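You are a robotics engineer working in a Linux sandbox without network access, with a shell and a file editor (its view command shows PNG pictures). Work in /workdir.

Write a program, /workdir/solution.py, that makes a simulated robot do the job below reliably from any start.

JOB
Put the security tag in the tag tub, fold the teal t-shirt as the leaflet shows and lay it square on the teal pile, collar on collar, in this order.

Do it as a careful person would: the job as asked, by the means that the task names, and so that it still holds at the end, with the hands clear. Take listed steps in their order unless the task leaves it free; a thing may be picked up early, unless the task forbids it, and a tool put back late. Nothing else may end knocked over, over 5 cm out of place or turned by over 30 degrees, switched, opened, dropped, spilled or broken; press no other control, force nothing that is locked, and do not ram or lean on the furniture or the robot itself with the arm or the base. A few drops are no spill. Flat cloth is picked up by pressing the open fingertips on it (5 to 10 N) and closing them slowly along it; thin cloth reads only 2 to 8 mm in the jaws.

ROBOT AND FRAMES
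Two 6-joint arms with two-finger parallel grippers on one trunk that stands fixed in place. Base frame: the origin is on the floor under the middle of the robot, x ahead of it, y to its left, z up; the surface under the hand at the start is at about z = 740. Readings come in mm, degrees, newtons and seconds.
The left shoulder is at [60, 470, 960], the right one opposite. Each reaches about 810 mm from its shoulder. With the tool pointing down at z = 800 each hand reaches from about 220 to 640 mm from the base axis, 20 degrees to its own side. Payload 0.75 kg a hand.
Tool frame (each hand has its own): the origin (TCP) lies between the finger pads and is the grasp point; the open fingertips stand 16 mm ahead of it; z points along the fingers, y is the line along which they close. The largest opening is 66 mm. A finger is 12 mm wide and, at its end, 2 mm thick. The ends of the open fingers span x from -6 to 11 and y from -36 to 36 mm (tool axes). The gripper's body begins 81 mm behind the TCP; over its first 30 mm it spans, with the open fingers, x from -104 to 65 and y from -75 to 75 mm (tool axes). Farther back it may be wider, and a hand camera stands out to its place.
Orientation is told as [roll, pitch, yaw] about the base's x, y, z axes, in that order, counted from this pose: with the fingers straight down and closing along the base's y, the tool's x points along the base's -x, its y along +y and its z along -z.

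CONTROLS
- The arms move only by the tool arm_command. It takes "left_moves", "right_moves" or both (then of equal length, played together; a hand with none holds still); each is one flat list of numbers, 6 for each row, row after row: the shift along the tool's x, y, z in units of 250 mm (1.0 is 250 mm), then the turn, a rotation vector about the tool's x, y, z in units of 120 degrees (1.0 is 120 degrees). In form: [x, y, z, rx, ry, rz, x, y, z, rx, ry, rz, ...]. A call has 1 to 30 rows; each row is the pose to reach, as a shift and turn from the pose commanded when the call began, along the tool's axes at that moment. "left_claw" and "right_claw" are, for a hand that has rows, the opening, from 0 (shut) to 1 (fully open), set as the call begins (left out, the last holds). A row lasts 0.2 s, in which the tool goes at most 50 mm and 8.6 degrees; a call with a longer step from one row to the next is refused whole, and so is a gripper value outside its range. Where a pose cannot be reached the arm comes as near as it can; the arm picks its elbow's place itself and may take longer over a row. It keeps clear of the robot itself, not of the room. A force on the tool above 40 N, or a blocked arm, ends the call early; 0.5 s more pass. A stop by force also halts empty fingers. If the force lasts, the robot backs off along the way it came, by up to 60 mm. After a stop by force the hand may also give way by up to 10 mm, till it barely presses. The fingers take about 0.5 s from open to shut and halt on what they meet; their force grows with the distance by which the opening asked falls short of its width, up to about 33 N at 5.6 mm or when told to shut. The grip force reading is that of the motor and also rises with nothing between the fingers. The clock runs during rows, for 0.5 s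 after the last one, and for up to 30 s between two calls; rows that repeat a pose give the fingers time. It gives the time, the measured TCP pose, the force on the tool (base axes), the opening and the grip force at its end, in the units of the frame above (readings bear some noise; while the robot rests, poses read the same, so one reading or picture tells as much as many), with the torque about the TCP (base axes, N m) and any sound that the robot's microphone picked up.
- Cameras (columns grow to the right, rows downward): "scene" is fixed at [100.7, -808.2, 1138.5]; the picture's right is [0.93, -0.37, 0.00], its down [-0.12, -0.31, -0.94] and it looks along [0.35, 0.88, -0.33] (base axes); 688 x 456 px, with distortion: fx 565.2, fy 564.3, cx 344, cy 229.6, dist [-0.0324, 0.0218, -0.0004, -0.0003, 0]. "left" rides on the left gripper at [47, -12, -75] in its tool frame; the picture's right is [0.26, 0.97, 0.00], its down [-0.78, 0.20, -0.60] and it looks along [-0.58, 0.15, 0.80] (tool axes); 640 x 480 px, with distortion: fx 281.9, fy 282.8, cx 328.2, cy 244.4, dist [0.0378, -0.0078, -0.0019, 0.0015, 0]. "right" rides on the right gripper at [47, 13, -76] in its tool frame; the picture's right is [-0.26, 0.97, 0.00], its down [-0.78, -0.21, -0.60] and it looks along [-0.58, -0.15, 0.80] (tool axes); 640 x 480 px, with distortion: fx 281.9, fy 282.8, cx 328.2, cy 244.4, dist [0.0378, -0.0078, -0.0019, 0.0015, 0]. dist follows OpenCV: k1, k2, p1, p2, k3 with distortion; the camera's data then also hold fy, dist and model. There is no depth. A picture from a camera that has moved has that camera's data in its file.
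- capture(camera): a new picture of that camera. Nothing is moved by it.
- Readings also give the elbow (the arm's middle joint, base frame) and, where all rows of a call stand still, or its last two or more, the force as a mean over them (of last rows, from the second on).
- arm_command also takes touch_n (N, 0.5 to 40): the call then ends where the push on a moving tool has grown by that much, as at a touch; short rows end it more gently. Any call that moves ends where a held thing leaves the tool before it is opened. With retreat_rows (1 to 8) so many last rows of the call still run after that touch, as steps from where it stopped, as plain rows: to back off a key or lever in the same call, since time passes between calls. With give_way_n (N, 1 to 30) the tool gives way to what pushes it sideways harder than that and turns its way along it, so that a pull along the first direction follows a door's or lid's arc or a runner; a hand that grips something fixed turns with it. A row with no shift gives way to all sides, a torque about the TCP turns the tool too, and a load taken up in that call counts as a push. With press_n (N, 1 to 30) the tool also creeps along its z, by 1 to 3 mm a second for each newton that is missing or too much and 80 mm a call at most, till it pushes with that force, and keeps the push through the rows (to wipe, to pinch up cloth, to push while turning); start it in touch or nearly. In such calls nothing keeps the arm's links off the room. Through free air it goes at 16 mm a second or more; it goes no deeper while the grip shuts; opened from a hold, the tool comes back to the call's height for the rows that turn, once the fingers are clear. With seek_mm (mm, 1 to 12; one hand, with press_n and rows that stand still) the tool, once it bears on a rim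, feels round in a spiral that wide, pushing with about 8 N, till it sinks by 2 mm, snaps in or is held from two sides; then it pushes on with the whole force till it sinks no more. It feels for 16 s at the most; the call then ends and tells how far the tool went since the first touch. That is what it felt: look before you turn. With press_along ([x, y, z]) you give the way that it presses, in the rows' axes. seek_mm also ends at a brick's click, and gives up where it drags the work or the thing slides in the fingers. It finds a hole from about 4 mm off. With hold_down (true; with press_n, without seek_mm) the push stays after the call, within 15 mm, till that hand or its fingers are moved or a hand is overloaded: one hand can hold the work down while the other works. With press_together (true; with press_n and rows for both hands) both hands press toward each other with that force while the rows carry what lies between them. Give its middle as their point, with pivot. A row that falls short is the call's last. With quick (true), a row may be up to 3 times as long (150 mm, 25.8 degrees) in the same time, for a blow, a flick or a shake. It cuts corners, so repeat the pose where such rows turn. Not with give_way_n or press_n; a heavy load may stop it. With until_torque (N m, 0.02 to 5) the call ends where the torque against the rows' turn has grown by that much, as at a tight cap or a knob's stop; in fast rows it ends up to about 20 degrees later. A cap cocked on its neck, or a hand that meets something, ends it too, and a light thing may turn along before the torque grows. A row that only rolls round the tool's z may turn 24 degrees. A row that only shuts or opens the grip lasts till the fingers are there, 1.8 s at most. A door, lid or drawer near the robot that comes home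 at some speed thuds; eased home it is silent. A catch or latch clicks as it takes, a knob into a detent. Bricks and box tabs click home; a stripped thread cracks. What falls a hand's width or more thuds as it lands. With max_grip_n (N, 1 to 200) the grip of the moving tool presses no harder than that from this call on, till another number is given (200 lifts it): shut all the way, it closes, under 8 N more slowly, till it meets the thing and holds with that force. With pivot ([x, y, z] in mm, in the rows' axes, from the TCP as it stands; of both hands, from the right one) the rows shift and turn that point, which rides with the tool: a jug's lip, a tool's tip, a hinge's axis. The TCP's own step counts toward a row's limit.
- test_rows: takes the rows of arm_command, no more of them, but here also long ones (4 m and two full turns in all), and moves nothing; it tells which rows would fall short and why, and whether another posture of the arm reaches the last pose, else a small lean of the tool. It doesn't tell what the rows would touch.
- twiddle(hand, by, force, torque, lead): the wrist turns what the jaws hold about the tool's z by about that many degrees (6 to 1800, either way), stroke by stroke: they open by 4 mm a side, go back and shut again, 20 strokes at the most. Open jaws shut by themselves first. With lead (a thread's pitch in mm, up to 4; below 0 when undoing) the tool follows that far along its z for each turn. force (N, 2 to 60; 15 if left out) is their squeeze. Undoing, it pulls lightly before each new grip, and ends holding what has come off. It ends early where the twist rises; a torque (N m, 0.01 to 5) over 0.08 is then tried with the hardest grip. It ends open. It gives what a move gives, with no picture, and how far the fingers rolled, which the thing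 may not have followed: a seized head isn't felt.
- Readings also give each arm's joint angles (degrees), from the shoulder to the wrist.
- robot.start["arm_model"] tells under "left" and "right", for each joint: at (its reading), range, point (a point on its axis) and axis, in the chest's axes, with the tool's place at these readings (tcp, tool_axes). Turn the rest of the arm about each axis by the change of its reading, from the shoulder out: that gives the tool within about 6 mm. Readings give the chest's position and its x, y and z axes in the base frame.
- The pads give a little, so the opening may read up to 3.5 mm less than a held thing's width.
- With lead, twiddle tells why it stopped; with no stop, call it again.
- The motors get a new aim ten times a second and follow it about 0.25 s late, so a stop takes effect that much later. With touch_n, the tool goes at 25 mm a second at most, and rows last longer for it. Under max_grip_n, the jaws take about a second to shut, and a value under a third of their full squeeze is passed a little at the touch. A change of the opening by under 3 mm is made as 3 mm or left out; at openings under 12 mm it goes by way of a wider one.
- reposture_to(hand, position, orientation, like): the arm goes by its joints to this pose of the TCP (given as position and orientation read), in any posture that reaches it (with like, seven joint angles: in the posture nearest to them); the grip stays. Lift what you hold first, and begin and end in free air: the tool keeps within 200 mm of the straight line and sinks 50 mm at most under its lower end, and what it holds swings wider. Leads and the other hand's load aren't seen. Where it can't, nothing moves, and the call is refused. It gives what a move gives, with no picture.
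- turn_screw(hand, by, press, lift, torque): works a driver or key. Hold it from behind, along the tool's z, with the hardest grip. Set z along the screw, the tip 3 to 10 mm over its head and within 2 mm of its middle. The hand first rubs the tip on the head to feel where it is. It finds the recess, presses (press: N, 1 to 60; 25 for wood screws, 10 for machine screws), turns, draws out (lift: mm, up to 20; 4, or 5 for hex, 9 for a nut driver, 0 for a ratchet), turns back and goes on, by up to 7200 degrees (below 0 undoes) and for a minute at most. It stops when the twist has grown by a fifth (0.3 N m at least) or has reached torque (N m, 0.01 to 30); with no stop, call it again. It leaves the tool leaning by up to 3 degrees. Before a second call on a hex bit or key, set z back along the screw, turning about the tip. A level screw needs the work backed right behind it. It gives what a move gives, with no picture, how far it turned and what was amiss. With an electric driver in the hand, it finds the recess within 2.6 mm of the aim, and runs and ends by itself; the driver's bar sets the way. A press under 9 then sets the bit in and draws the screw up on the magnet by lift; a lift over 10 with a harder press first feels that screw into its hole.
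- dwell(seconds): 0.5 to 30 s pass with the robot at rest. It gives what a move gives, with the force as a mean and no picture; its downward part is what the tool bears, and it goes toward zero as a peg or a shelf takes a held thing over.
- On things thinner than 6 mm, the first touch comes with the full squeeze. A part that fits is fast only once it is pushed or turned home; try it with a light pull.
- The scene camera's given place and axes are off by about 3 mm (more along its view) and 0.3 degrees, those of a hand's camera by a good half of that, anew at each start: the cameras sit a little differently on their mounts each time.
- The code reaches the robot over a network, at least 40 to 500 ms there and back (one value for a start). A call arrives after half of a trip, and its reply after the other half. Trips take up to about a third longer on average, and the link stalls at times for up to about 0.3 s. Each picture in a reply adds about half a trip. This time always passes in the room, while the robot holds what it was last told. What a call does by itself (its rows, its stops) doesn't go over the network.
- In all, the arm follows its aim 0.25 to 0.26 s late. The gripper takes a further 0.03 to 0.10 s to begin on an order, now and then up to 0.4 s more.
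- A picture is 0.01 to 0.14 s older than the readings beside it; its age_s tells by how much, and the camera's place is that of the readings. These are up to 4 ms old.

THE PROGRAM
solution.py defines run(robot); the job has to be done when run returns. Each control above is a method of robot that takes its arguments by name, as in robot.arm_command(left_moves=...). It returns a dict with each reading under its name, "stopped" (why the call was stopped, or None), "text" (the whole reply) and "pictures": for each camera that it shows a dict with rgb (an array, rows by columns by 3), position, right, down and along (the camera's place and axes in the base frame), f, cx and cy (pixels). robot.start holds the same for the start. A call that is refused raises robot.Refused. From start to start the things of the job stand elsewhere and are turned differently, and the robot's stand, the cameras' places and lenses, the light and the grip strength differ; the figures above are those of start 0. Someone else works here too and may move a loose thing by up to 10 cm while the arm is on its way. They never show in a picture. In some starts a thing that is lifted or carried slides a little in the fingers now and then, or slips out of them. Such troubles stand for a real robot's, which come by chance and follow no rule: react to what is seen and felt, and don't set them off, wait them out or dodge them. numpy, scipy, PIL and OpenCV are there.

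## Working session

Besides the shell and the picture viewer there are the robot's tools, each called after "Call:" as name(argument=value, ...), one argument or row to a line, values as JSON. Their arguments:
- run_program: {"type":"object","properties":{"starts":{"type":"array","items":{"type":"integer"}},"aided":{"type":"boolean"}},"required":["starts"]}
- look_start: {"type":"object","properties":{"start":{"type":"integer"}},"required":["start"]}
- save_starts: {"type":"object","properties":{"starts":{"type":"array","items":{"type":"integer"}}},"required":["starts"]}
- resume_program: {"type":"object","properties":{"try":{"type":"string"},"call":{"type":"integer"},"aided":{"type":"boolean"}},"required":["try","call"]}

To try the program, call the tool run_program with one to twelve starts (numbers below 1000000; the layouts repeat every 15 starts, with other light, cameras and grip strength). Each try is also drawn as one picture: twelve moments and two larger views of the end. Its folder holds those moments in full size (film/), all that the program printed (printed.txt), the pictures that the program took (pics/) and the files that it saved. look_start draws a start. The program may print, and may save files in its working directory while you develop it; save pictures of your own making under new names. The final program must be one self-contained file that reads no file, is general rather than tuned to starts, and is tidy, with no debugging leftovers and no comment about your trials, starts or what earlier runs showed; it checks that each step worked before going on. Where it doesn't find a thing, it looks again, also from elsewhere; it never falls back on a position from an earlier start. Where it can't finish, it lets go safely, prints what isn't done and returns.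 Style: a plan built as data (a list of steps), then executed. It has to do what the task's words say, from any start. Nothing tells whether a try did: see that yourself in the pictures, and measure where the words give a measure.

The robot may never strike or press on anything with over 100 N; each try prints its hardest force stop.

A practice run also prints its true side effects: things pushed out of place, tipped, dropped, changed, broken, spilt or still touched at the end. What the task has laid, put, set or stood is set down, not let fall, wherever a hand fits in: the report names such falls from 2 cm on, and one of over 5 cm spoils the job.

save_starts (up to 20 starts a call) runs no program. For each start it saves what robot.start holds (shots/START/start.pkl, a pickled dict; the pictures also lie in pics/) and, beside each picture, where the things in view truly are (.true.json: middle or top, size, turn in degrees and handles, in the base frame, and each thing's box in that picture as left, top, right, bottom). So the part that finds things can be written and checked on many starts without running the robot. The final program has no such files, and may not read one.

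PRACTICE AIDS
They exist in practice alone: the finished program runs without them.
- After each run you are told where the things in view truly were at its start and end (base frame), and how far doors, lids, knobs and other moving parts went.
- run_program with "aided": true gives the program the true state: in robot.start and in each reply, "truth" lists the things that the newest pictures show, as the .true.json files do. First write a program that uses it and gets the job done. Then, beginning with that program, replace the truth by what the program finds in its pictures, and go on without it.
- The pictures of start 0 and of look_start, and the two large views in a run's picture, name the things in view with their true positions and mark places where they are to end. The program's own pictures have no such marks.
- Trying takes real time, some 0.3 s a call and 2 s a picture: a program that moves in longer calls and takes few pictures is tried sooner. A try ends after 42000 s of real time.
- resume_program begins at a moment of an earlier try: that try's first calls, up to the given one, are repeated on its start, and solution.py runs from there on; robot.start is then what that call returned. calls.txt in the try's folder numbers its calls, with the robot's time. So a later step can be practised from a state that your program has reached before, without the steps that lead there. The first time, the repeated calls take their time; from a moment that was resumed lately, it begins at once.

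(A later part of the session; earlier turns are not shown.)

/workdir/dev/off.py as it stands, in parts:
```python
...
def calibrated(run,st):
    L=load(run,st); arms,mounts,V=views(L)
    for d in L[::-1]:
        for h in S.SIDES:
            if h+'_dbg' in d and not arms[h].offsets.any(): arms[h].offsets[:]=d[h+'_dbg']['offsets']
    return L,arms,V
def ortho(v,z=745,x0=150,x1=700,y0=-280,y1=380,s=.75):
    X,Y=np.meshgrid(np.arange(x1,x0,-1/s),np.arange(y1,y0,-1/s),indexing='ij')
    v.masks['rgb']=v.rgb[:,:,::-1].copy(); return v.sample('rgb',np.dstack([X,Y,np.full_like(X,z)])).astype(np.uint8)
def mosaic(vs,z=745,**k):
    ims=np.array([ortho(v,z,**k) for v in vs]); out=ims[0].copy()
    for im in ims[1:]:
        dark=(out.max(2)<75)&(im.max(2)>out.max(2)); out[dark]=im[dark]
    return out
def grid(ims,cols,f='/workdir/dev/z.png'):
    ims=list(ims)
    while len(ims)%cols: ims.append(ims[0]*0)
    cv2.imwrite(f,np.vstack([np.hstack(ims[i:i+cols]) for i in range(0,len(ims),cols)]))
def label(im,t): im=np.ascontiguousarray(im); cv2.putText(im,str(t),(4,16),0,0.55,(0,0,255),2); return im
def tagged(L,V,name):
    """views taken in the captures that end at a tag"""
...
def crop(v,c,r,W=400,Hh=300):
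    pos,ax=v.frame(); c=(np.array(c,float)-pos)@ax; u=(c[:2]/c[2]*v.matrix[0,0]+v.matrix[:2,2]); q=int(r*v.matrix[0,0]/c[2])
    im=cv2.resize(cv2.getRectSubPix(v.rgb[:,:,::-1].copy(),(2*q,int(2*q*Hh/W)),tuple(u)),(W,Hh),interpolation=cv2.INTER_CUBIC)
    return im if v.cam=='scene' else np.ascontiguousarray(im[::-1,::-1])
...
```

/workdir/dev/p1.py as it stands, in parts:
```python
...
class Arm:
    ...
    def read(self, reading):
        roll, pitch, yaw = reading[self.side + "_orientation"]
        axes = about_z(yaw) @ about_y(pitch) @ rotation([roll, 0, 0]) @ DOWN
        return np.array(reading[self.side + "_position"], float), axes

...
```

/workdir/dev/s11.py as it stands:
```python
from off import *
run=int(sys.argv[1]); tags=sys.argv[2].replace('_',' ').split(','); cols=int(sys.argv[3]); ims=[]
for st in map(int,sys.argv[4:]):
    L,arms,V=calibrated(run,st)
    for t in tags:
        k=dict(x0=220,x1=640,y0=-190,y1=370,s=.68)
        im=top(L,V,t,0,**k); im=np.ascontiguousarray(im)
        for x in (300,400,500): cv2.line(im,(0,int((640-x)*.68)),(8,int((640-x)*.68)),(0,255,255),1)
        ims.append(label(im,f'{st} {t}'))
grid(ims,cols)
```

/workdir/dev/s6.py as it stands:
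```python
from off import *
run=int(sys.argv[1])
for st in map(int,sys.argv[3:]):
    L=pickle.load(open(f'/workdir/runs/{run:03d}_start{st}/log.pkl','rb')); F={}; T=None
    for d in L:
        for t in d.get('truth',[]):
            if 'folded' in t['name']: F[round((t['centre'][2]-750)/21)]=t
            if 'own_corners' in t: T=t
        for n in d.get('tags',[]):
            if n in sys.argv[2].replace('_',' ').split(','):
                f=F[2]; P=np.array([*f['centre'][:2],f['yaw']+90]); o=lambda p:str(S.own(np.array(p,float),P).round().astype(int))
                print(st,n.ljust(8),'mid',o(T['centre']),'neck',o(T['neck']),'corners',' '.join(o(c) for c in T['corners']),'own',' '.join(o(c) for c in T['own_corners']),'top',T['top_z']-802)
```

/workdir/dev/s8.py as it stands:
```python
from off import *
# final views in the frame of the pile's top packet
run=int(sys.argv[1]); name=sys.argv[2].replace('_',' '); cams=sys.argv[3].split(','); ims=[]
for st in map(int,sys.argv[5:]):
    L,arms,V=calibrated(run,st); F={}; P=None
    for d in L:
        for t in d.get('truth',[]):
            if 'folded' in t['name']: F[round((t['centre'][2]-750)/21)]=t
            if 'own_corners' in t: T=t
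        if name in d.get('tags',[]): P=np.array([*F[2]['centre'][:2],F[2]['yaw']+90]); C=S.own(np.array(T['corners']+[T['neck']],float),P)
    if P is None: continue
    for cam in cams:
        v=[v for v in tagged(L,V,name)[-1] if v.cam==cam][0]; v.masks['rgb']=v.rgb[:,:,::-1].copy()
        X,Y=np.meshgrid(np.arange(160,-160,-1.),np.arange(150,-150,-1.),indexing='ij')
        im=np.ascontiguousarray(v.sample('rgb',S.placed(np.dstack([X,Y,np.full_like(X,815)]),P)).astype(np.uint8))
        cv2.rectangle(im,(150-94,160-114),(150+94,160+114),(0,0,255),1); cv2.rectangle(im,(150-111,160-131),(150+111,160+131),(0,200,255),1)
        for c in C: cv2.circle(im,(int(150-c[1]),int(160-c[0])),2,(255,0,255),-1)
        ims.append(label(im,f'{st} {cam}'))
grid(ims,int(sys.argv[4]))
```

Call:
run_program(
  starts=[0,1,2,3,5,6,7,9,10,11,12,14],
  aided=true,
)

```text
start 0: the program ran to its end; ended at 308 s after 157 calls; force stops 0; side effects: none; picture: runs/016_start0/film.png
truly, at the start (base frame, mm): security tag middle [411.0, 321.0, 751.0], turned -129.0 degrees; tag tub top [371.0, -288.0, 744.0], turned -61.0 degrees; teal t-shirt middle [501.0, 142.0, 744.0], its own corners (two of the hem, then the upper outer ends) [[294.0, 305.0, 745.0], [593.0, 162.0, 747.0], [618.0, -115.0, 743.0], [543.0, 382.0, 741.0]], the middle of its top edge [666.0, 147.0, 742.0], 75% lying open; tag tub middle [371.0, -288.0, 760.0], turned -61.0 degrees; folded teal t-shirt middle [610.0, -310.0, 792.0], turned -62.0 degrees; folded teal t-shirt middle [612.0, -307.0, 771.0], turned -61.0 degrees; folded teal t-shirt middle [611.0, -316.0, 750.0], turned -64.0 degrees
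truly, at the end (base frame, mm): security tag middle [372.0, -286.0, 755.0], turned 170.0 degrees; teal t-shirt middle [607.0, -311.0, 819.0], its own corners (two of the hem, then the upper outer ends) [[666.0, -269.0, 811.0], [690.0, -324.0, 807.0], [676.0, -270.0, 813.0], [633.0, -317.0, 826.0]], the middle of its top edge [696.0, -240.0, 804.0], 28% lying open; folded teal t-shirt middle [614.0, -307.0, 792.0], turned -64.0 degrees; folded teal t-shirt middle [617.0, -308.0, 771.0], turned -62.0 degrees; folded teal t-shirt middle [615.0, -310.0, 750.0], turned -64.0 degrees; tag tub middle [371.0, -288.0, 760.0], turned -61.0 degrees
Done.

start 1: the program ran to its end; ended at 340 s after 158 calls; force stops 0; side effects: none; picture: runs/016_start1/film.png
truly, at the start (base frame, mm): security tag middle [270.0, 297.0, 751.0], turned 86.0 degrees; tag tub top [343.0, -331.0, 744.0], turned -99.0 degrees; teal t-shirt middle [430.0, 76.0, 744.0], its own corners (two of the hem, then the upper outer ends) [[225.0, 241.0, 746.0], [522.0, 95.0, 747.0], [544.0, -182.0, 743.0], [474.0, 316.0, 741.0]], the middle of its top edge [596.0, 79.0, 742.0], 75% lying open; tag tub middle [343.0, -331.0, 760.0], turned -99.0 degrees; folded teal t-shirt middle [566.0, -370.0, 792.0], turned -75.0 degrees; folded teal t-shirt middle [571.0, -362.0, 771.0], turned -74.0 degrees; folded teal t-shirt middle [568.0, -368.0, 750.0], turned -76.0 degrees; folding leaflet middle [762.0, -4.0, 873.0], turned -89.0 degrees
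truly, at the end (base frame, mm): security tag middle [342.0, -332.0, 755.0], turned -151.0 degrees; teal t-shirt middle [566.0, -373.0, 818.0], its own corners (two of the hem, then the upper outer ends) [[631.0, -380.0, 807.0], [634.0, -393.0, 811.0], [613.0, -341.0, 811.0], [612.0, -354.0, 841.0]], the middle of its top edge [674.0, -341.0, 802.0], 26% lying open; folded teal t-shirt middle [565.0, -374.0, 792.0], turned -78.0 degrees; folded teal t-shirt middle [569.0, -366.0, 771.0], turned -76.0 degrees; folded teal t-shirt middle [565.0, -366.0, 750.0], turned -78.0 degrees; tag tub middle [343.0, -331.0, 760.0], turned -99.0 degrees
Done.

start 2: the program ran to its end; ended at 271 s after 156 calls; force stops 0; side effects: none; picture: runs/016_start2/film.png
truly, at the start (base frame, mm): security tag middle [474.0, 412.0, 751.0], turned 11.0 degrees; tag tub top [327.0, -330.0, 744.0], turned -95.0 degrees; teal t-shirt middle [499.0, 60.0, 744.0], its own corners (two of the hem, then the upper outer ends) [[304.0, 239.0, 746.0], [592.0, 73.0, 747.0], [595.0, -205.0, 742.0], [559.0, 297.0, 741.0]], the middle of its top edge [664.0, 52.0, 742.0], 75% lying open; tag tub middle [327.0, -330.0, 760.0], turned -95.0 degrees
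truly, at the end (base frame, mm): security tag middle [323.0, -334.0, 755.0], turned 34.0 degrees; tag tub top [325.0, -330.0, 744.0], turned -94.0 degrees; teal t-shirt middle [503.0, -414.0, 817.0], its own corners (two of the hem, then the upper outer ends) [[578.0, -387.0, 811.0], [579.0, -464.0, 815.0], [564.0, -393.0, 813.0], [538.0, -420.0, 814.0]], the middle of its top edge [615.0, -413.0, 804.0], 27% lying open; folded teal t-shirt middle [513.0, -417.0, 792.0], turned -90.0 degrees; folded teal t-shirt middle [521.0, -417.0, 771.0], turned -89.0 degrees; folded teal t-shirt middle [517.0, -418.0, 750.0], turned -90.0 degrees; tag tub middle [325.0, -330.0, 760.0], turned -94.0 degrees
Done.

start 3: the program ran to its end; ended at 113 s after 66 calls; force stops 0; side effects: none; picture: runs/016_start3/film.png
truly, at the start (base frame, mm): security tag middle [327.0, 425.0, 751.0], turned 36.0 degrees; tag tub top [269.0, -329.0, 744.0], turned -92.0 degrees; teal t-shirt middle [442.0, 114.0, 744.0], its own corners (two of the hem, then the upper outer ends) [[229.0, 269.0, 746.0], [533.0, 138.0, 747.0], [569.0, -137.0, 743.0], [474.0, 356.0, 741.0]], the middle of its top edge [607.0, 126.0, 742.0], 75% lying open; tag tub middle [269.0, -329.0, 760.0], turned -92.0 degrees; folded teal t-shirt middle [500.0, -337.0, 792.0], turned -68.0 degrees
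truly, at the end (base frame, mm): security tag middle [262.0, -332.0, 755.0], turned 38.0 degrees; tag tub top [269.0, -329.0, 744.0], turned -92.0 degrees; teal t-shirt middle [339.0, 90.0, 746.0], its own corners (two of the hem, then the upper outer ends) [[327.0, 318.0, 757.0], [471.0, 301.0, 742.0], [528.0, -48.0, 745.0], [315.0, -4.0, 745.0]], the middle of its top edge [269.0, -105.0, 742.0], 67% lying open; folded teal t-shirt middle [500.0, -337.0, 792.0], turned -68.0 degrees; folded teal t-shirt middle [503.0, -334.0, 771.0], turned -67.0 degrees; folded teal t-shirt middle [501.0, -340.0, 750.0], turned -69.0 degrees; tag tub middle [269.0, -329.0, 760.0], turned -92.0 degrees; folding leaflet middle [815.0, -40.0, 873.0], turned -87.0 degrees
spread it face down and fold its near side in: the shirt does not lie spread out
spread it face down and fold its near side in: the shirt has not come along
Not done: spread it face down and fold its near side in; fold its far side and sleeve in; fold hem and collar together, face up; draw the folded shirt aside; slide the pile within reach of both hands; lay the shirt on the pile.

start 5: the program ran to its end; ended at 327 s after 158 calls; force stops 0; side effects: none; picture: runs/016_start5/film.png
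truly, at the start (base frame, mm): security tag middle [388.0, 349.0, 751.0], turned -172.0 degrees; tag tub top [242.0, -412.0, 744.0], turned -84.0 degrees; teal t-shirt middle [414.0, 80.0, 744.0], its own corners (two of the hem, then the upper outer ends) [[212.0, 250.0, 746.0], [506.0, 97.0, 747.0], [522.0, -181.0, 743.0], [463.0, 318.0, 741.0]], the middle of its top edge [579.0, 79.0, 742.0], 75% lying open; folded teal t-shirt middle [447.0, -402.0, 792.0], turned -76.0 degrees; folded teal t-shirt middle [452.0, -393.0, 771.0], turned -75.0 degrees; folded teal t-shirt middle [449.0, -399.0, 750.0], turned -77.0 degrees; tag tub middle [242.0, -412.0, 760.0], turned -84.0 degrees; folding leaflet middle [738.0, -92.0, 873.0], turned -89.0 degrees
truly, at the end (base frame, mm): security tag middle [242.0, -409.0, 755.0], turned 146.0 degrees; tag tub top [249.0, -409.0, 744.0], turned -83.0 degrees; teal t-shirt middle [457.0, -408.0, 818.0], its own corners (two of the hem, then the upper outer ends) [[525.0, -399.0, 806.0], [526.0, -444.0, 810.0], [535.0, -408.0, 804.0], [501.0, -410.0, 817.0]], the middle of its top edge [558.0, -365.0, 804.0], 27% lying open; folded teal t-shirt middle [460.0, -399.0, 792.0], turned -79.0 degrees; folded teal t-shirt middle [464.0, -392.0, 771.0], turned -77.0 degrees; folded teal t-shirt middle [461.0, -392.0, 750.0], turned -79.0 degrees; tag tub middle [249.0, -409.0, 760.0], turned -83.0 degrees
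Done.

start 6: the program ran to its end; ended at 104 s after 66 calls; force stops 0; side effects: none; picture: runs/016_start6/film.png
truly, at the start (base frame, mm): security tag middle [329.0, 346.0, 751.0], turned -101.0 degrees; tag tub top [282.0, -323.0, 744.0], turned -103.0 degrees; teal t-shirt middle [478.0, 105.0, 744.0], its own corners (two of the hem, then the upper outer ends) [[244.0, 227.0, 746.0], [564.0, 141.0, 747.0], [640.0, -126.0, 743.0], [474.0, 349.0, 741.0]], the middle of its top edge [639.0, 140.0, 742.0], 75% lying open; tag tub middle [282.0, -323.0, 760.0], turned -103.0 degrees; folded teal t-shirt middle [491.0, -322.0, 792.0], turned -93.0 degrees; folded teal t-shirt middle [497.0, -319.0, 771.0], turned -92.0 degrees; folded teal t-shirt middle [491.0, -327.0, 750.0], turned -94.0 degrees
truly, at the end (base frame, mm): security tag middle [275.0, -323.0, 755.0], turned 28.0 degrees; tag tub top [282.0, -323.0, 744.0], turned -103.0 degrees; teal t-shirt middle [336.0, 86.0, 746.0], its own corners (two of the hem, then the upper outer ends) [[318.0, 311.0, 759.0], [475.0, 298.0, 742.0], [526.0, -47.0, 743.0], [303.0, -10.0, 745.0]], the middle of its top edge [271.0, -107.0, 742.0], 69% lying open; folded teal t-shirt middle [491.0, -322.0, 792.0], turned -93.0 degrees; folded teal t-shirt middle [497.0, -319.0, 771.0], turned -92.0 degrees; folded teal t-shirt middle [491.0, -327.0, 750.0], turned -94.0 degrees; tag tub middle [282.0, -323.0, 760.0], turned -103.0 degrees; folding leaflet middle [791.0, -53.0, 873.0], turned -96.0 degrees
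spread it face down and fold its near side in: the shirt does not lie spread out
spread it face down and fold its near side in: the shirt has not come along
Not done: spread it face down and fold its near side in; fold its far side and sleeve in; fold hem and collar together, face up; draw the folded shirt aside; slide the pile within reach of both hands; lay the shirt on the pile.

start 7: the program ran to its end; ended at 315 s after 160 calls; force stops 0; side effects: none; picture: runs/016_start7/film.png
truly, at the start (base frame, mm): security tag middle [335.0, 352.0, 751.0], turned 105.0 degrees; tag tub top [326.0, -330.0, 744.0], turned -89.0 degrees; teal t-shirt middle [489.0, 132.0, 744.0], its own corners (two of the hem, then the upper outer ends) [[277.0, 289.0, 746.0], [581.0, 155.0, 747.0], [613.0, -121.0, 742.0], [524.0, 374.0, 741.0]], the middle of its top edge [654.0, 142.0, 742.0], 75% lying open; tag tub middle [326.0, -330.0, 760.0], turned -89.0 degrees; folded teal t-shirt middle [558.0, -319.0, 792.0], turned -107.0 degrees; folded teal t-shirt middle [563.0, -319.0, 771.0], turned -106.0 degrees; folded teal t-shirt middle [556.0, -321.0, 750.0], turned -109.0 degrees
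truly, at the end (base frame, mm): security tag middle [330.0, -337.0, 755.0], turned 143.0 degrees; tag tub top [326.0, -330.0, 744.0], turned -89.0 degrees; teal t-shirt middle [556.0, -313.0, 819.0], its own corners (two of the hem, then the upper outer ends) [[643.0, -302.0, 811.0], [630.0, -353.0, 810.0], [621.0, -291.0, 822.0], [593.0, -330.0, 836.0]], the middle of its top edge [659.0, -335.0, 804.0], 24% lying open; folded teal t-shirt middle [561.0, -311.0, 792.0], turned -105.0 degrees; folded teal t-shirt middle [566.0, -315.0, 771.0], turned -105.0 degrees; folded teal t-shirt middle [562.0, -312.0, 750.0], turned -102.0 degrees; tag tub middle [326.0, -330.0, 760.0], turned -89.0 degrees
Done.

start 9: the program ran to its end; ended at 124 s after 66 calls; force stops 0; side effects: none; picture: runs/016_start9/film.png
truly, at the start (base frame, mm): security tag middle [346.0, 301.0, 751.0], turned -79.0 degrees; tag tub top [260.0, -351.0, 744.0], turned -85.0 degrees; teal t-shirt middle [431.0, 35.0, 744.0], its own corners (two of the hem, then the upper outer ends) [[229.0, 204.0, 746.0], [524.0, 52.0, 747.0], [540.0, -226.0, 743.0], [481.0, 274.0, 741.0]], the middle of its top edge [597.0, 34.0, 742.0], 75% lying open; tag tub middle [260.0, -351.0, 760.0], turned -85.0 degrees; folded teal t-shirt middle [468.0, -371.0, 792.0], turned -71.0 degrees; folded teal t-shirt middle [472.0, -365.0, 771.0], turned -70.0 degrees
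truly, at the end (base frame, mm): security tag middle [258.0, -348.0, 755.0], turned -39.0 degrees; teal t-shirt middle [339.0, 86.0, 746.0], its own corners (two of the hem, then the upper outer ends) [[310.0, 312.0, 759.0], [467.0, 300.0, 742.0], [532.0, -34.0, 741.0], [309.0, -13.0, 745.0]], the middle of its top edge [282.0, -109.0, 742.0], 67% lying open; folding leaflet middle [708.0, 44.0, 873.0], turned -89.0 degrees; folded teal t-shirt middle [468.0, -371.0, 792.0], turned -71.0 degrees; folded teal t-shirt middle [472.0, -365.0, 771.0], turned -70.0 degrees; folded teal t-shirt middle [469.0, -371.0, 750.0], turned -73.0 degrees; tag tub middle [260.0, -351.0, 760.0], turned -85.0 degrees
spread it face down and fold its near side in: the shirt does not lie spread out
spread it face down and fold its near side in: the shirt has not come along
Not done: spread it face down and fold its near side in; fold its far side and sleeve in; fold hem and collar together, face up; draw the folded shirt aside; slide the pile within reach of both hands; lay the shirt on the pile.

start 10: the program ran to its end; ended at 297 s after 159 calls; force stops 0; side effects: none; picture: runs/016_start10/film.png
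truly, at the start (base frame, mm): security tag middle [419.0, 319.0, 751.0], turned -7.0 degrees; tag tub top [305.0, -334.0, 744.0], turned -117.0 degrees; teal t-shirt middle [434.0, -29.0, 744.0], its own corners (two of the hem, then the upper outer ends) [[224.0, 129.0, 746.0], [526.0, -6.0, 747.0], [557.0, -283.0, 743.0], [470.0, 212.0, 741.0]], the middle of its top edge [600.0, -20.0, 742.0], 75% lying open; tag tub middle [305.0, -334.0, 760.0], turned -117.0 degrees; folded teal t-shirt middle [526.0, -467.0, 792.0], turned -96.0 degrees; folded teal t-shirt middle [532.0, -466.0, 771.0], turned -94.0 degrees; folded teal t-shirt middle [525.0, -474.0, 750.0], turned -97.0 degrees
truly, at the end (base frame, mm): security tag middle [302.0, -332.0, 755.0], turned 14.0 degrees; teal t-shirt middle [511.0, -462.0, 816.0], its own corners (two of the hem, then the upper outer ends) [[571.0, -460.0, 804.0], [560.0, -506.0, 812.0], [574.0, -457.0, 804.0], [568.0, -475.0, 822.0]], the middle of its top edge [631.0, -473.0, 803.0], 30% lying open; folded teal t-shirt middle [518.0, -462.0, 792.0], turned -99.0 degrees; folded teal t-shirt middle [523.0, -470.0, 771.0], turned -97.0 degrees; folded teal t-shirt middle [522.0, -471.0, 750.0], turned -99.0 degrees; tag tub middle [305.0, -334.0, 760.0], turned -117.0 degrees
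Done.

start 11: the program ran to its end; ended at 306 s after 159 calls; force stops 0; side effects: none; picture: runs/016_start11/film.png
truly, at the start (base frame, mm): security tag middle [233.0, 430.0, 751.0], turned 63.0 degrees; tag tub top [236.0, -293.0, 744.0], turned -90.0 degrees; teal t-shirt middle [433.0, 118.0, 744.0], its own corners (two of the hem, then the upper outer ends) [[203.0, 247.0, 744.0], [521.0, 152.0, 747.0], [585.0, -119.0, 743.0], [439.0, 362.0, 741.0]], the middle of its top edge [596.0, 147.0, 742.0], 75% lying open; tag tub middle [236.0, -293.0, 760.0], turned -90.0 degrees; folded teal t-shirt middle [433.0, -312.0, 792.0], turned -90.0 degrees; folded teal t-shirt middle [441.0, -307.0, 771.0], turned -89.0 degrees; folded teal t-shirt middle [433.0, -315.0, 750.0], turned -92.0 degrees
truly, at the end (base frame, mm): security tag middle [239.0, -292.0, 755.0], turned -141.0 degrees; tag tub top [240.0, -295.0, 744.0], turned -90.0 degrees; teal t-shirt middle [435.0, -304.0, 817.0], its own corners (two of the hem, then the upper outer ends) [[489.0, -299.0, 812.0], [485.0, -339.0, 810.0], [512.0, -367.0, 806.0], [449.0, -298.0, 811.0]], the middle of its top edge [552.0, -291.0, 804.0], 28% lying open; folded teal t-shirt middle [442.0, -315.0, 792.0], turned -93.0 degrees; folded teal t-shirt middle [446.0, -313.0, 771.0], turned -91.0 degrees; folded teal t-shirt middle [442.0, -315.0, 750.0], turned -93.0 degrees; tag tub middle [240.0, -295.0, 760.0], turned -90.0 degrees
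Done.

start 12: the program ran to its end; ended at 120 s after 67 calls; force stops 0; side effects: none; picture: runs/016_start12/film.png
truly, at the start (base frame, mm): security tag middle [410.0, 323.0, 751.0], turned 26.0 degrees; tag tub top [264.0, -344.0, 744.0], turned -95.0 degrees; teal t-shirt middle [431.0, 1.0, 744.0], its own corners (two of the hem, then the upper outer ends) [[221.0, 162.0, 745.0], [522.0, 23.0, 747.0], [551.0, -254.0, 743.0], [469.0, 242.0, 741.0]], the middle of its top edge [596.0, 8.0, 742.0], 75% lying open; tag tub middle [264.0, -344.0, 760.0], turned -95.0 degrees; folded teal t-shirt middle [482.0, -482.0, 792.0], turned -73.0 degrees; folded teal t-shirt middle [486.0, -475.0, 771.0], turned -72.0 degrees
truly, at the end (base frame, mm): security tag middle [258.0, -346.0, 755.0], turned 36.0 degrees; teal t-shirt middle [335.0, 88.0, 747.0], its own corners (two of the hem, then the upper outer ends) [[315.0, 303.0, 764.0], [460.0, 307.0, 742.0], [531.0, -34.0, 745.0], [314.0, -12.0, 745.0]], the middle of its top edge [280.0, -103.0, 742.0], 67% lying open; folding leaflet middle [805.0, -153.0, 873.0], turned -90.0 degrees; tag tub middle [264.0, -344.0, 760.0], turned -95.0 degrees
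spread it face down and fold its near side in: the shirt does not lie spread out
spread it face down and fold its near side in: the shirt has not come along
Not done: spread it face down and fold its near side in; fold its far side and sleeve in; fold hem and collar together, face up; draw the folded shirt aside; slide the pile within reach of both hands; lay the shirt on the pile.

start 14: the program ran to its end; ended at 339 s after 157 calls; force stops 0; side effects: none; picture: runs/016_start14/film.png
truly, at the start (base frame, mm): security tag middle [354.0, 405.0, 751.0], turned -120.0 degrees; tag tub top [256.0, -289.0, 744.0], turned -67.0 degrees; teal t-shirt middle [443.0, 178.0, 744.0], its own corners (two of the hem, then the upper outer ends) [[223.0, 324.0, 746.0], [533.0, 205.0, 747.0], [580.0, -69.0, 743.0], [465.0, 421.0, 741.0]], the middle of its top edge [608.0, 196.0, 742.0], 75% lying open; folding leaflet middle [742.0, 157.0, 873.0], turned -97.0 degrees; tag tub middle [256.0, -289.0, 760.0], turned -67.0 degrees; folded teal t-shirt middle [476.0, -328.0, 792.0], turned -98.0 degrees; folded teal t-shirt middle [482.0, -329.0, 771.0], turned -96.0 degrees
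truly, at the end (base frame, mm): security tag middle [256.0, -289.0, 755.0], turned -18.0 degrees; teal t-shirt middle [495.0, -351.0, 814.0], its own corners (two of the hem, then the upper outer ends) [[558.0, -308.0, 808.0], [542.0, -401.0, 812.0], [558.0, -351.0, 803.0], [529.0, -406.0, 829.0]], the middle of its top edge [586.0, -390.0, 772.0], 28% lying open; folded teal t-shirt middle [474.0, -336.0, 792.0], turned -100.0 degrees; folded teal t-shirt middle [479.0, -340.0, 771.0], turned -98.0 degrees; folded teal t-shirt middle [475.0, -341.0, 750.0], turned -100.0 degrees; tag tub middle [256.0, -289.0, 760.0], turned -67.0 degrees; folding leaflet middle [742.0, 157.0, 873.0], turned -97.0 degrees
Done.
```

```bash
cd /workdir/dev; cat > sm.sh <<'E'
#!/bin/sh
r=$1; p=$2; shift; shift; for s in "$@"; do echo -n "$s:"; grep -E "^   ($p)" ../runs/0${r}_start$s/notes.txt | sed -E 's/([0-9])\.[0-9]*/\1/g; s/\[ +/[/g; s/ +\]/]/g' | tr -s ' ' | tr '\n' ';'; echo; done
E
chmod +x sm.sh; ./sm.sh 16 "lying|find teal 15|half|strip" 0 2 10 11 14 5 3 6 1 9 12 7; python3 - <<'E'
s=open('s11.py').read().replace("x0=220,x1=640","x0=190,x1=610").replace("(640-x)","(610-x)"); open('s11.py','w').write(s)
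E
python3 s11.py 16 ov_half 4 0 2 10 11 14 5 3 6 1 9 12 7
```

```text
0: lying [299 -8 -97] 117 -15; find teal 15 [308 -8 -99] 0; half [296 -10 -96] 149 near [77 47] tip [1 241] corner [-328 160]; strip [344 107 -96] 429 [169 151];
2: lying [303 -15 -95] 123 -18; find teal 15 [304 -12 -99] 0; half [295 -14 -95] 147 near [73 45] tip [1 245] corner [-330 162]; strip [340 106 -94] 428 [163 148];
10: lying [316 -4 -91] 141 -18; find teal 15 [344 -4 -87] 0; half [314 -5 -90] 134 near [82 54] tip [-4 239] corner [-327 160]; strip [340 122 -91] 423 [169 153];
11: lying [308 -0 -96] 92 -12; find teal 15 [340 -40 -87] 0; half [318 -43 -88] 125 near [82 47] tip [-3 242] corner [-327 163]; strip [346 81 -87] 420 [177 156];
14: lying [298 -12 -93] 131 -18; find teal 15 [336 -8 -87] 0; half [292 -7 -94] 132 near [81 47] tip [-3 242] corner [-328 161]; strip [334 116 -94] 419 [173 147];
5: lying [292 -11 -93] 116 -18; find teal 15 [324 -12 -91] 0; half [284 -7 -94] 148 near [68 45] tip [0 242] corner [-330 160]; strip [326 116 -95] 428 [156 137];
3: lying [281 -15 -96] 140 -18; find teal 15 [324 -16 -91] 0;
6: lying [284 -17 -96] 140 -18; find teal 15 [324 -20 -91] 0;
1: lying [292 -12 -94] 123 -18; find teal 15 [332 -12 -87] 0; half [283 -9 -93] 165 near [70 43] tip [-0 243] corner [-330 161]; strip [324 111 -94] 424 [159 144];
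9: lying [293 -17 -93] 81 -18; find teal 15 [328 -20 -91] 0;
12: lying [283 -16 -92] 172 -18; find teal 15 [332 -16 -87] 0;
7: lying [284 -3 -95] 145 -18; find teal 15 [304 -8 -99] 0; half [280 -9 -93] 158 near [52 41] tip [0 245] corner [-330 158]; strip [328 109 -95] 427 [149 139];
```

View /workdir/dev/z.png

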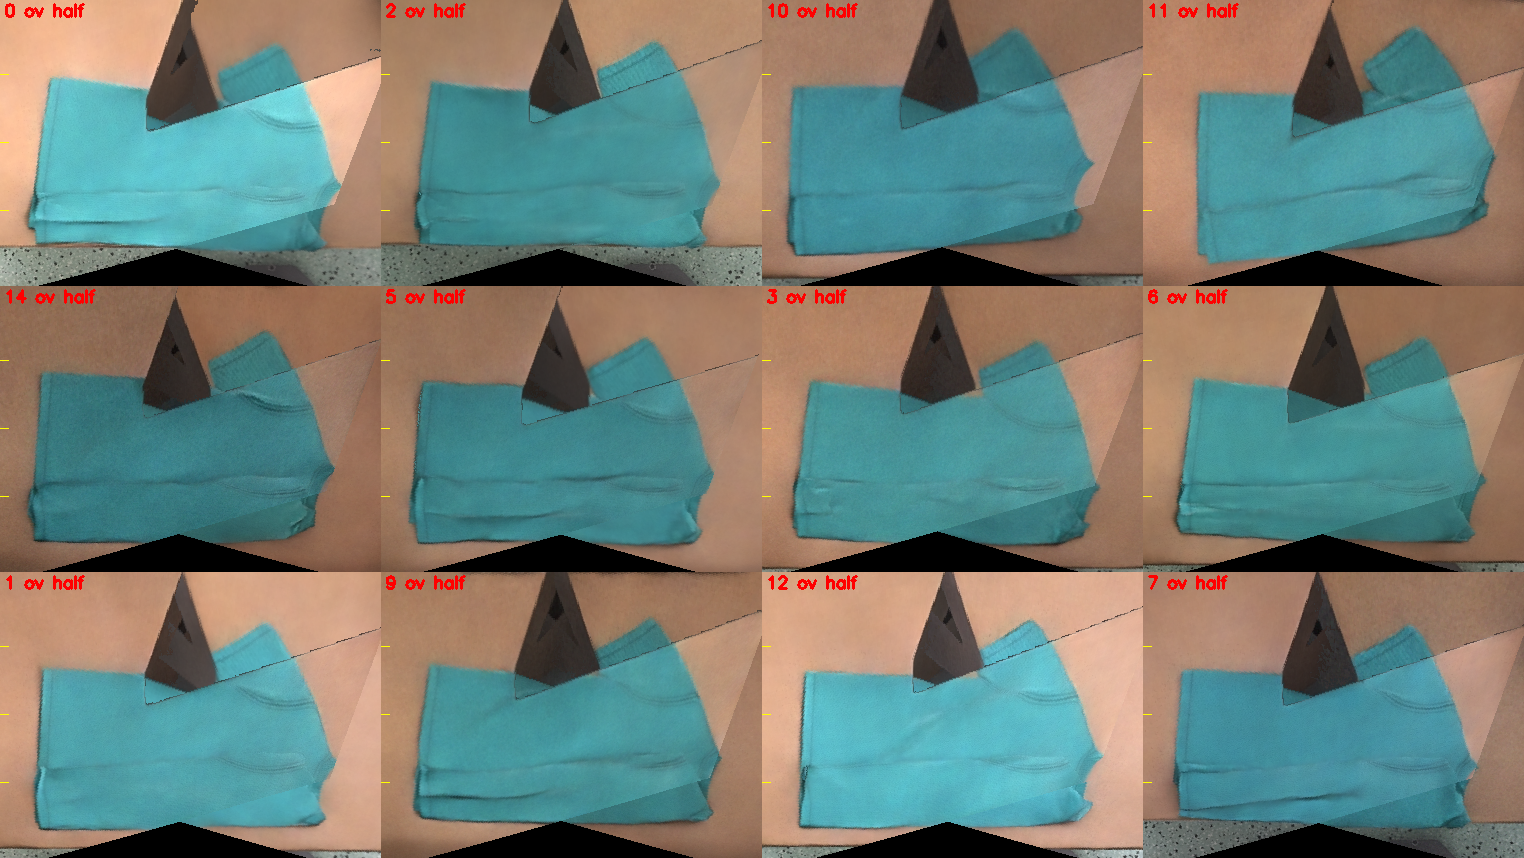

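```bash
cd /workdir/dev; A="0 2 10 11 14 5 1 7"; python3 s6.py 16 ov_laid $A 2>&1 | cut -c1-200; python3 s8.py 16 ov_laid right 4 $A; ./sm.sh 16 "hem|packet|overhang" $A
```

```text
0 ov laid  mid [-8  0] neck [103  25] corners [107 -82] [105  94] [-112   68] [-110  -77] own [63 12] [ 61 -47] [72  8] [ 13 -17] top 42.0
2 ov laid  mid [-11   3] neck [100   5] corners [ 88 -98] [112  70] [-108   72] [-116  -70] own [64 30] [ 65 -46] [49 24] [24 -3] top 41.0
10 ov laid  mid [-7 -2] neck [113   5] corners [ 108 -101] [112  93] [-111   75] [-111  -83] own [53 10] [ 48 -37] [55 12] [52 -6] top 36.0
11 ov laid  mid [-7 11] neck [108  28] corners [114 -72] [ 92 113] [-113   81] [-99 -75] own [46 18] [ 44 -22] [ 72 -50] [ 7 17] top 40.0
14 ov laid  mid [ 23 -11] neck [120 -35] corners [ 127 -114] [152  50] [-76  80] [-83 -87] own [78 42] [ 78 -52] [86 -1] [ 66 -60] top 39.0
5 ov laid  mid [-4 -9] neck [102  15] corners [105 -91] [116  80] [-104   75] [-112  -73] own [ 65 -13] [ 57 -56] [ 73 -23] [ 39 -19] top 44.0
1 ov laid  mid [1 0] neck [114   9] corners [113 -81] [108  84] [-96  75] [-103  -72] own [ 64 -21] [ 64 -33] [54 22] [51  8] top 45.0
7 ov laid  mid [-4 -3] neck [98  2] corners [  93 -101] [122  50] [-106   71] [-110  -58] own [76 29] [ 77 -22] [53 35] [ 35 -10] top 45.0
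0: hem 87 -112 aside 10 end -128; packet [335 -37 86] 235 [168 162] 784; packet [435 153 24] 227 [163 147] 64; packet [435 152 23] 227 [164 147] 144; overhang [-0 2 4 -0] 928;
2: hem 80 -117 aside 0 end -133; packet [329 -41 95] 213 [172 164] 800; packet [443 161 29] 220 [164 163] 960; packet [443 161 29] 220 [166 160] 896; overhang [2 2 0 3] 752;
10: hem 79 -113 aside -2 end -129; packet [335 11 88] 231 [179 160] 1072; packet [431 161 23] 230 [172 163] 912; packet [432 161 23] 231 [171 164] 864; overhang [-0 4 4 7] 816;
11: hem 74 -109 aside -8 end -125; packet [344 -57 98] 211 [177 170] 1056; packet [439 148 21] 212 [162 160] 1040; packet [442 148 21] 214 [161 160] 992; overhang [13 16 4 -11] 544;
14: hem 92 -95 aside -11 end -111; packet [314 -34 90] 203 [146 172] 1232; packet [436 161 20] 213 [162 152] 960; packet [426 154 15] 187 [163 154] 880; overhang [17 11 2 9] 656;
5: hem 87 -111 aside 1 end -127; packet [313 -32 88] 219 [151 160] 976; packet [430 158 26] 217 [154 161] 832; packet [430 157 26] 217 [154 160] 816; overhang [1 -5 2 10] 832;
1: hem 61 -135 aside 7 end -151; packet [323 -12 90] 203 [162 161] 224; packet [443 159 24] 219 [161 138] 752; packet [444 160 24] 220 [161 137] 736; overhang [4 -5 4 -1] 304;
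7: hem 61 -133 aside 6 end -149; packet [328 -23 93] 196 [155 153] 1184; packet [447 165 29] 217 [145 149] 976; packet [447 165 29] 217 [144 149] 928; overhang [8 -3 4 1] 1040;
```

View /workdir/dev/z.png

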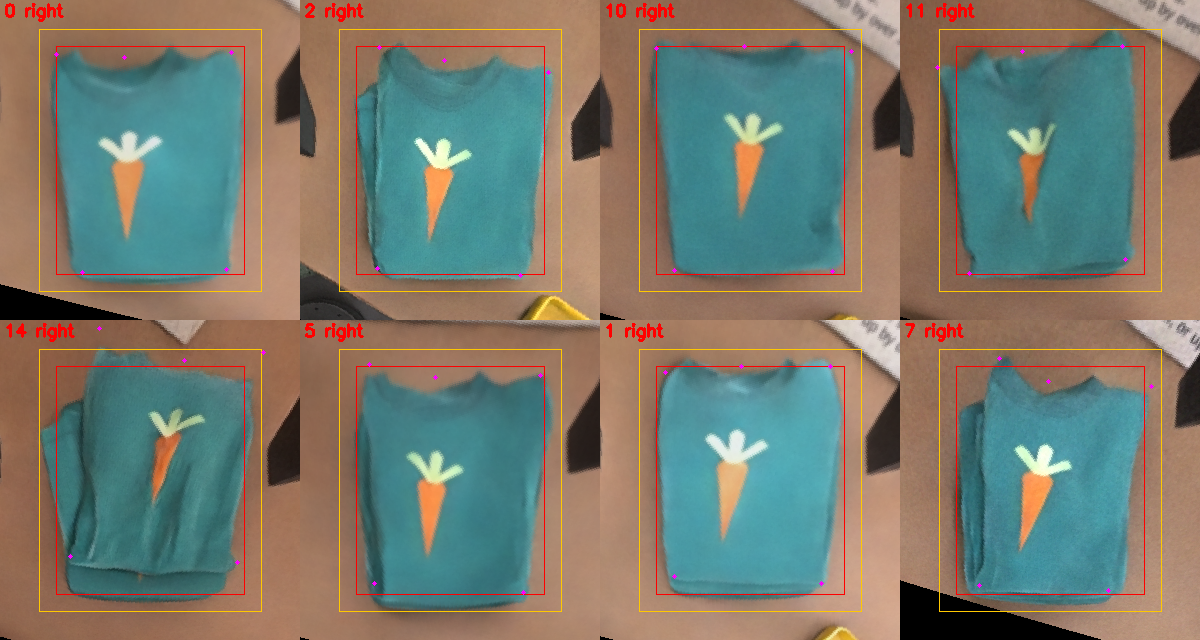

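```bash
cd /workdir/dev; grep -A32 "STEP slide the pile within" ../runs/016_start14/notes.txt | grep -vE "SHIRT|capture|find" | sed -E 's/ w=[0-9]+//; s/ +/ /g; s/\[ /[/g' | cut -c1-170 | head -12; ./sm.sh 16 "meet" 0 2 10 11 14 5 1 7 | sed 's/np.float[0-9]*//g; s/array//g'; ./sm.sh 15 "meet" 3 6 9 12| sed 's/np.float[0-9]*//g; s/array//g'; cat > s13.py <<'E'
from off import *
run=int(sys.argv[1]); ims=[]
for st in map(int,sys.argv[2:]):
    L,arms,V=calibrated(run,st)
    ims.append(label(crop(tagged(L,V,'pushed')[0][0],(430,-20,780),260),st))
    ims.append(label(ortho([v for v in tagged(L,V,'ov met')[0] if v.cam=='left'][0],750,x0=240,x1=640,y0=-240,y1=293.2,s=.75)[:300,:400],st))
grid(ims,4)
E
python3 s13.py 16 14 11 5 10
```

```text
STEP slide the pile within reach of both hands 0
 meet [473. -326.7 -7.5] [425. -95. 30.] 32.94352171940418 (np.float32(47.1504), np.float64(631.2809993057427), array([-1.9, 236.6]))
104 t=231.4 r n=11 at=[464. -454.7 912. 82.6 2.3 21. ] miss=[1.2 1.2 6.3] F=[-10.5 3.8 1.2] g=66.0 gf=0.1 
105 t=233.2 r n=4 at=[465.3 -453.7 766.7 82.2 2.4 20.8] miss=[-0.1 0.1 6.4] F=[2.7 -1.5 3. ] g=66.0 gf=0.1 
106 t=238.5 r n=22 at=[479.3 -179.9 747.1 119.9 -10.3 16.6] miss=[-0.8 3.7 -3.2] F=[-9.6 -5.4 3.4] g=66.0 gf=0.0 
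#### pushed
[[434, -103, 32], [435, -96, 34], [434, -98, 32]] [425. -95. 30.] 7.3666244936698 -2.849575406654724
108 t=241.0 r n=5 at=[497.2 -210.7 911.8 120.7 -10.9 16.5] miss=[1.1 -0.2 2.1] F=[-0.9 -0.2 -5.5] g=66.0 gf=0.1 
109 t=244.9 l n=15 at=[299.2 126.3 1089.1 -0.1 -0.3 0.1] miss=[0.7 3.7 0.9] F=[-5.9 11.6 -7.5] g=66.0 gf=0.1 
109 t=244.9 r n=15 at=[330.8 -134.6 1093.1 20.8 0.2 -1.1] miss=[-0.7 4.2 -3.1] F=[-7.5 -12.7 -8.9] g=66.0 gf=0.1 
 pile [431.1 -97.2 32.2] 203 [[434, -103, 32], [435, -96, 34], [434, -98, 32]]
#### ov met
0: meet [608 -311 27] [475 -95 39] 24 ((33), (646), ([7, 253]));
2: meet [512 -424 1] [420 -95 30] 2 ((4), (627), ([0, 342]));
10: meet [528 -464 -5] [440 -95 33] 29 ((32), (634), ([1, 379]));
11: meet [432 -313 -0] [405 -95 21] 21 ((36), (638), ([11, 220]));
14: meet [473 -326 -7] [425 -95 30] 32 ((47), (631), ([-1, 236]));
5: meet [440 -401 13] [410 -95 3] 5 ((34), (684), ([13, 307]));
1: meet [566 -368 14] [440 -95 36] 13 ((16), (628), ([3, 301]));
7: meet [553 -317 -18] [500 -95 42] 21 ((64), (658), ([-6, 228]));
3: meet [494 -336 21] [420 -95 15] 22 ((34), (663), ([6, 252]));
6: meet [492 -322 -3] [430 -95 30] 30 ((36), (634), ([-7, 235]));
9: meet [467 -371 18] [420 -95 6] 6 ((28), (684), ([11 , 280]));
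12: meet [483 -481 16] [415 -95 6] -14 ((8), (680), ([8, 392]));
```

View /workdir/dev/z.png

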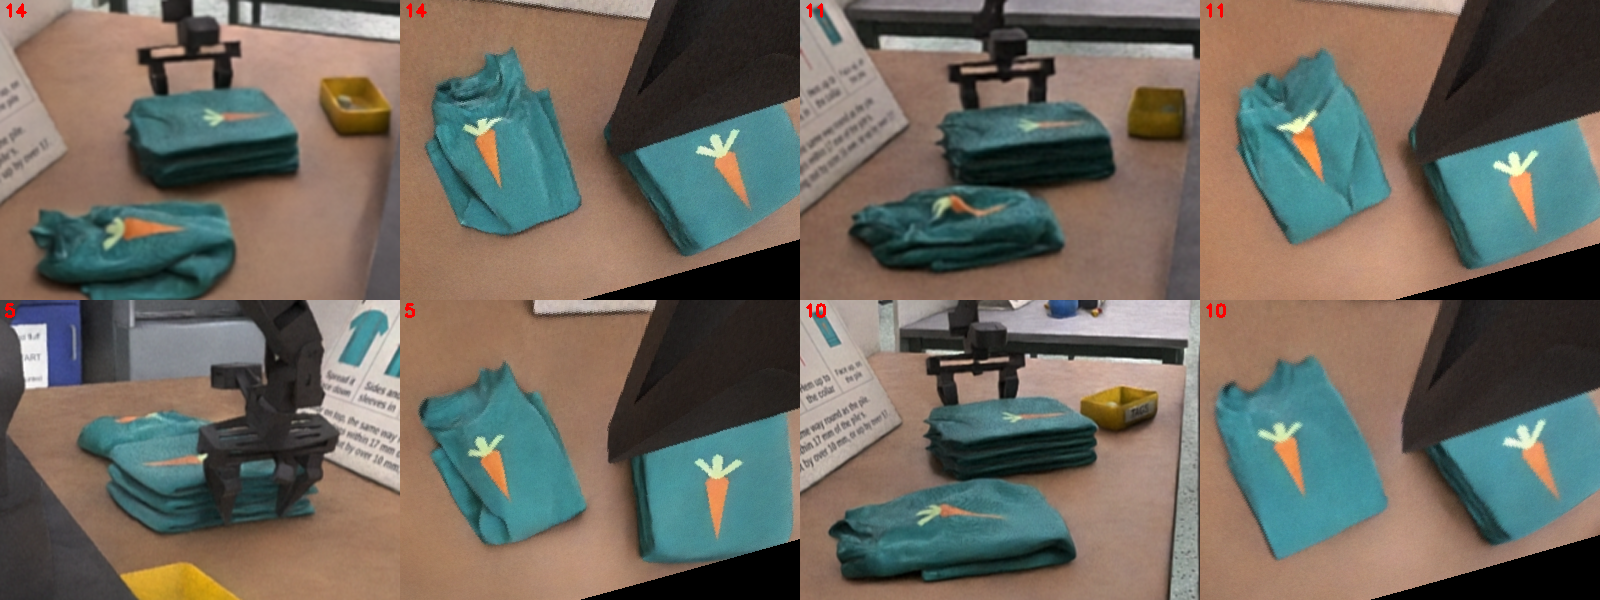

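```bash
cd /workdir/dev; cat > s14.py <<'E'
from off import *
run=int(sys.argv[1]); ims=[]
def rot(im,a): return cv2.warpAffine(im,cv2.getRotationMatrix2D((190,190),a,1),(380,380))[40:340,60:320]
for st in map(int,sys.argv[2:]):
    L,arms,V=calibrated(run,st); N=open(f'/workdir/runs/{run:03d}_start{st}/notes.txt').read().splitlines()
    P=[np.array(l.split('[')[1].split(']')[0].split(),float) for l in N if l.startswith('   packet')]; P=[p for p in P if p[2]>-20]
    for t,p,cam in (('ov packet',P[0],'right'),('ov met',P[-1],'left')):
        if not tagged(L,V,t): continue
        v=sorted([v for v in tagged(L,V,t)[-1] if v.cam!='scene'],key=lambda v:v.cam!=cam)
        ims.append(label(rot(mosaic(v,752,x0=p[0]-190,x1=p[0]+190,y0=p[1]-190,y1=p[1]+190,s=1.)[:380,:380],-p[2]),f'{st} {t}'))
grid(ims,6)
E
python3 s14.py 16 14 11 5 10 0 2 1 7
```

```text
(no output)
```

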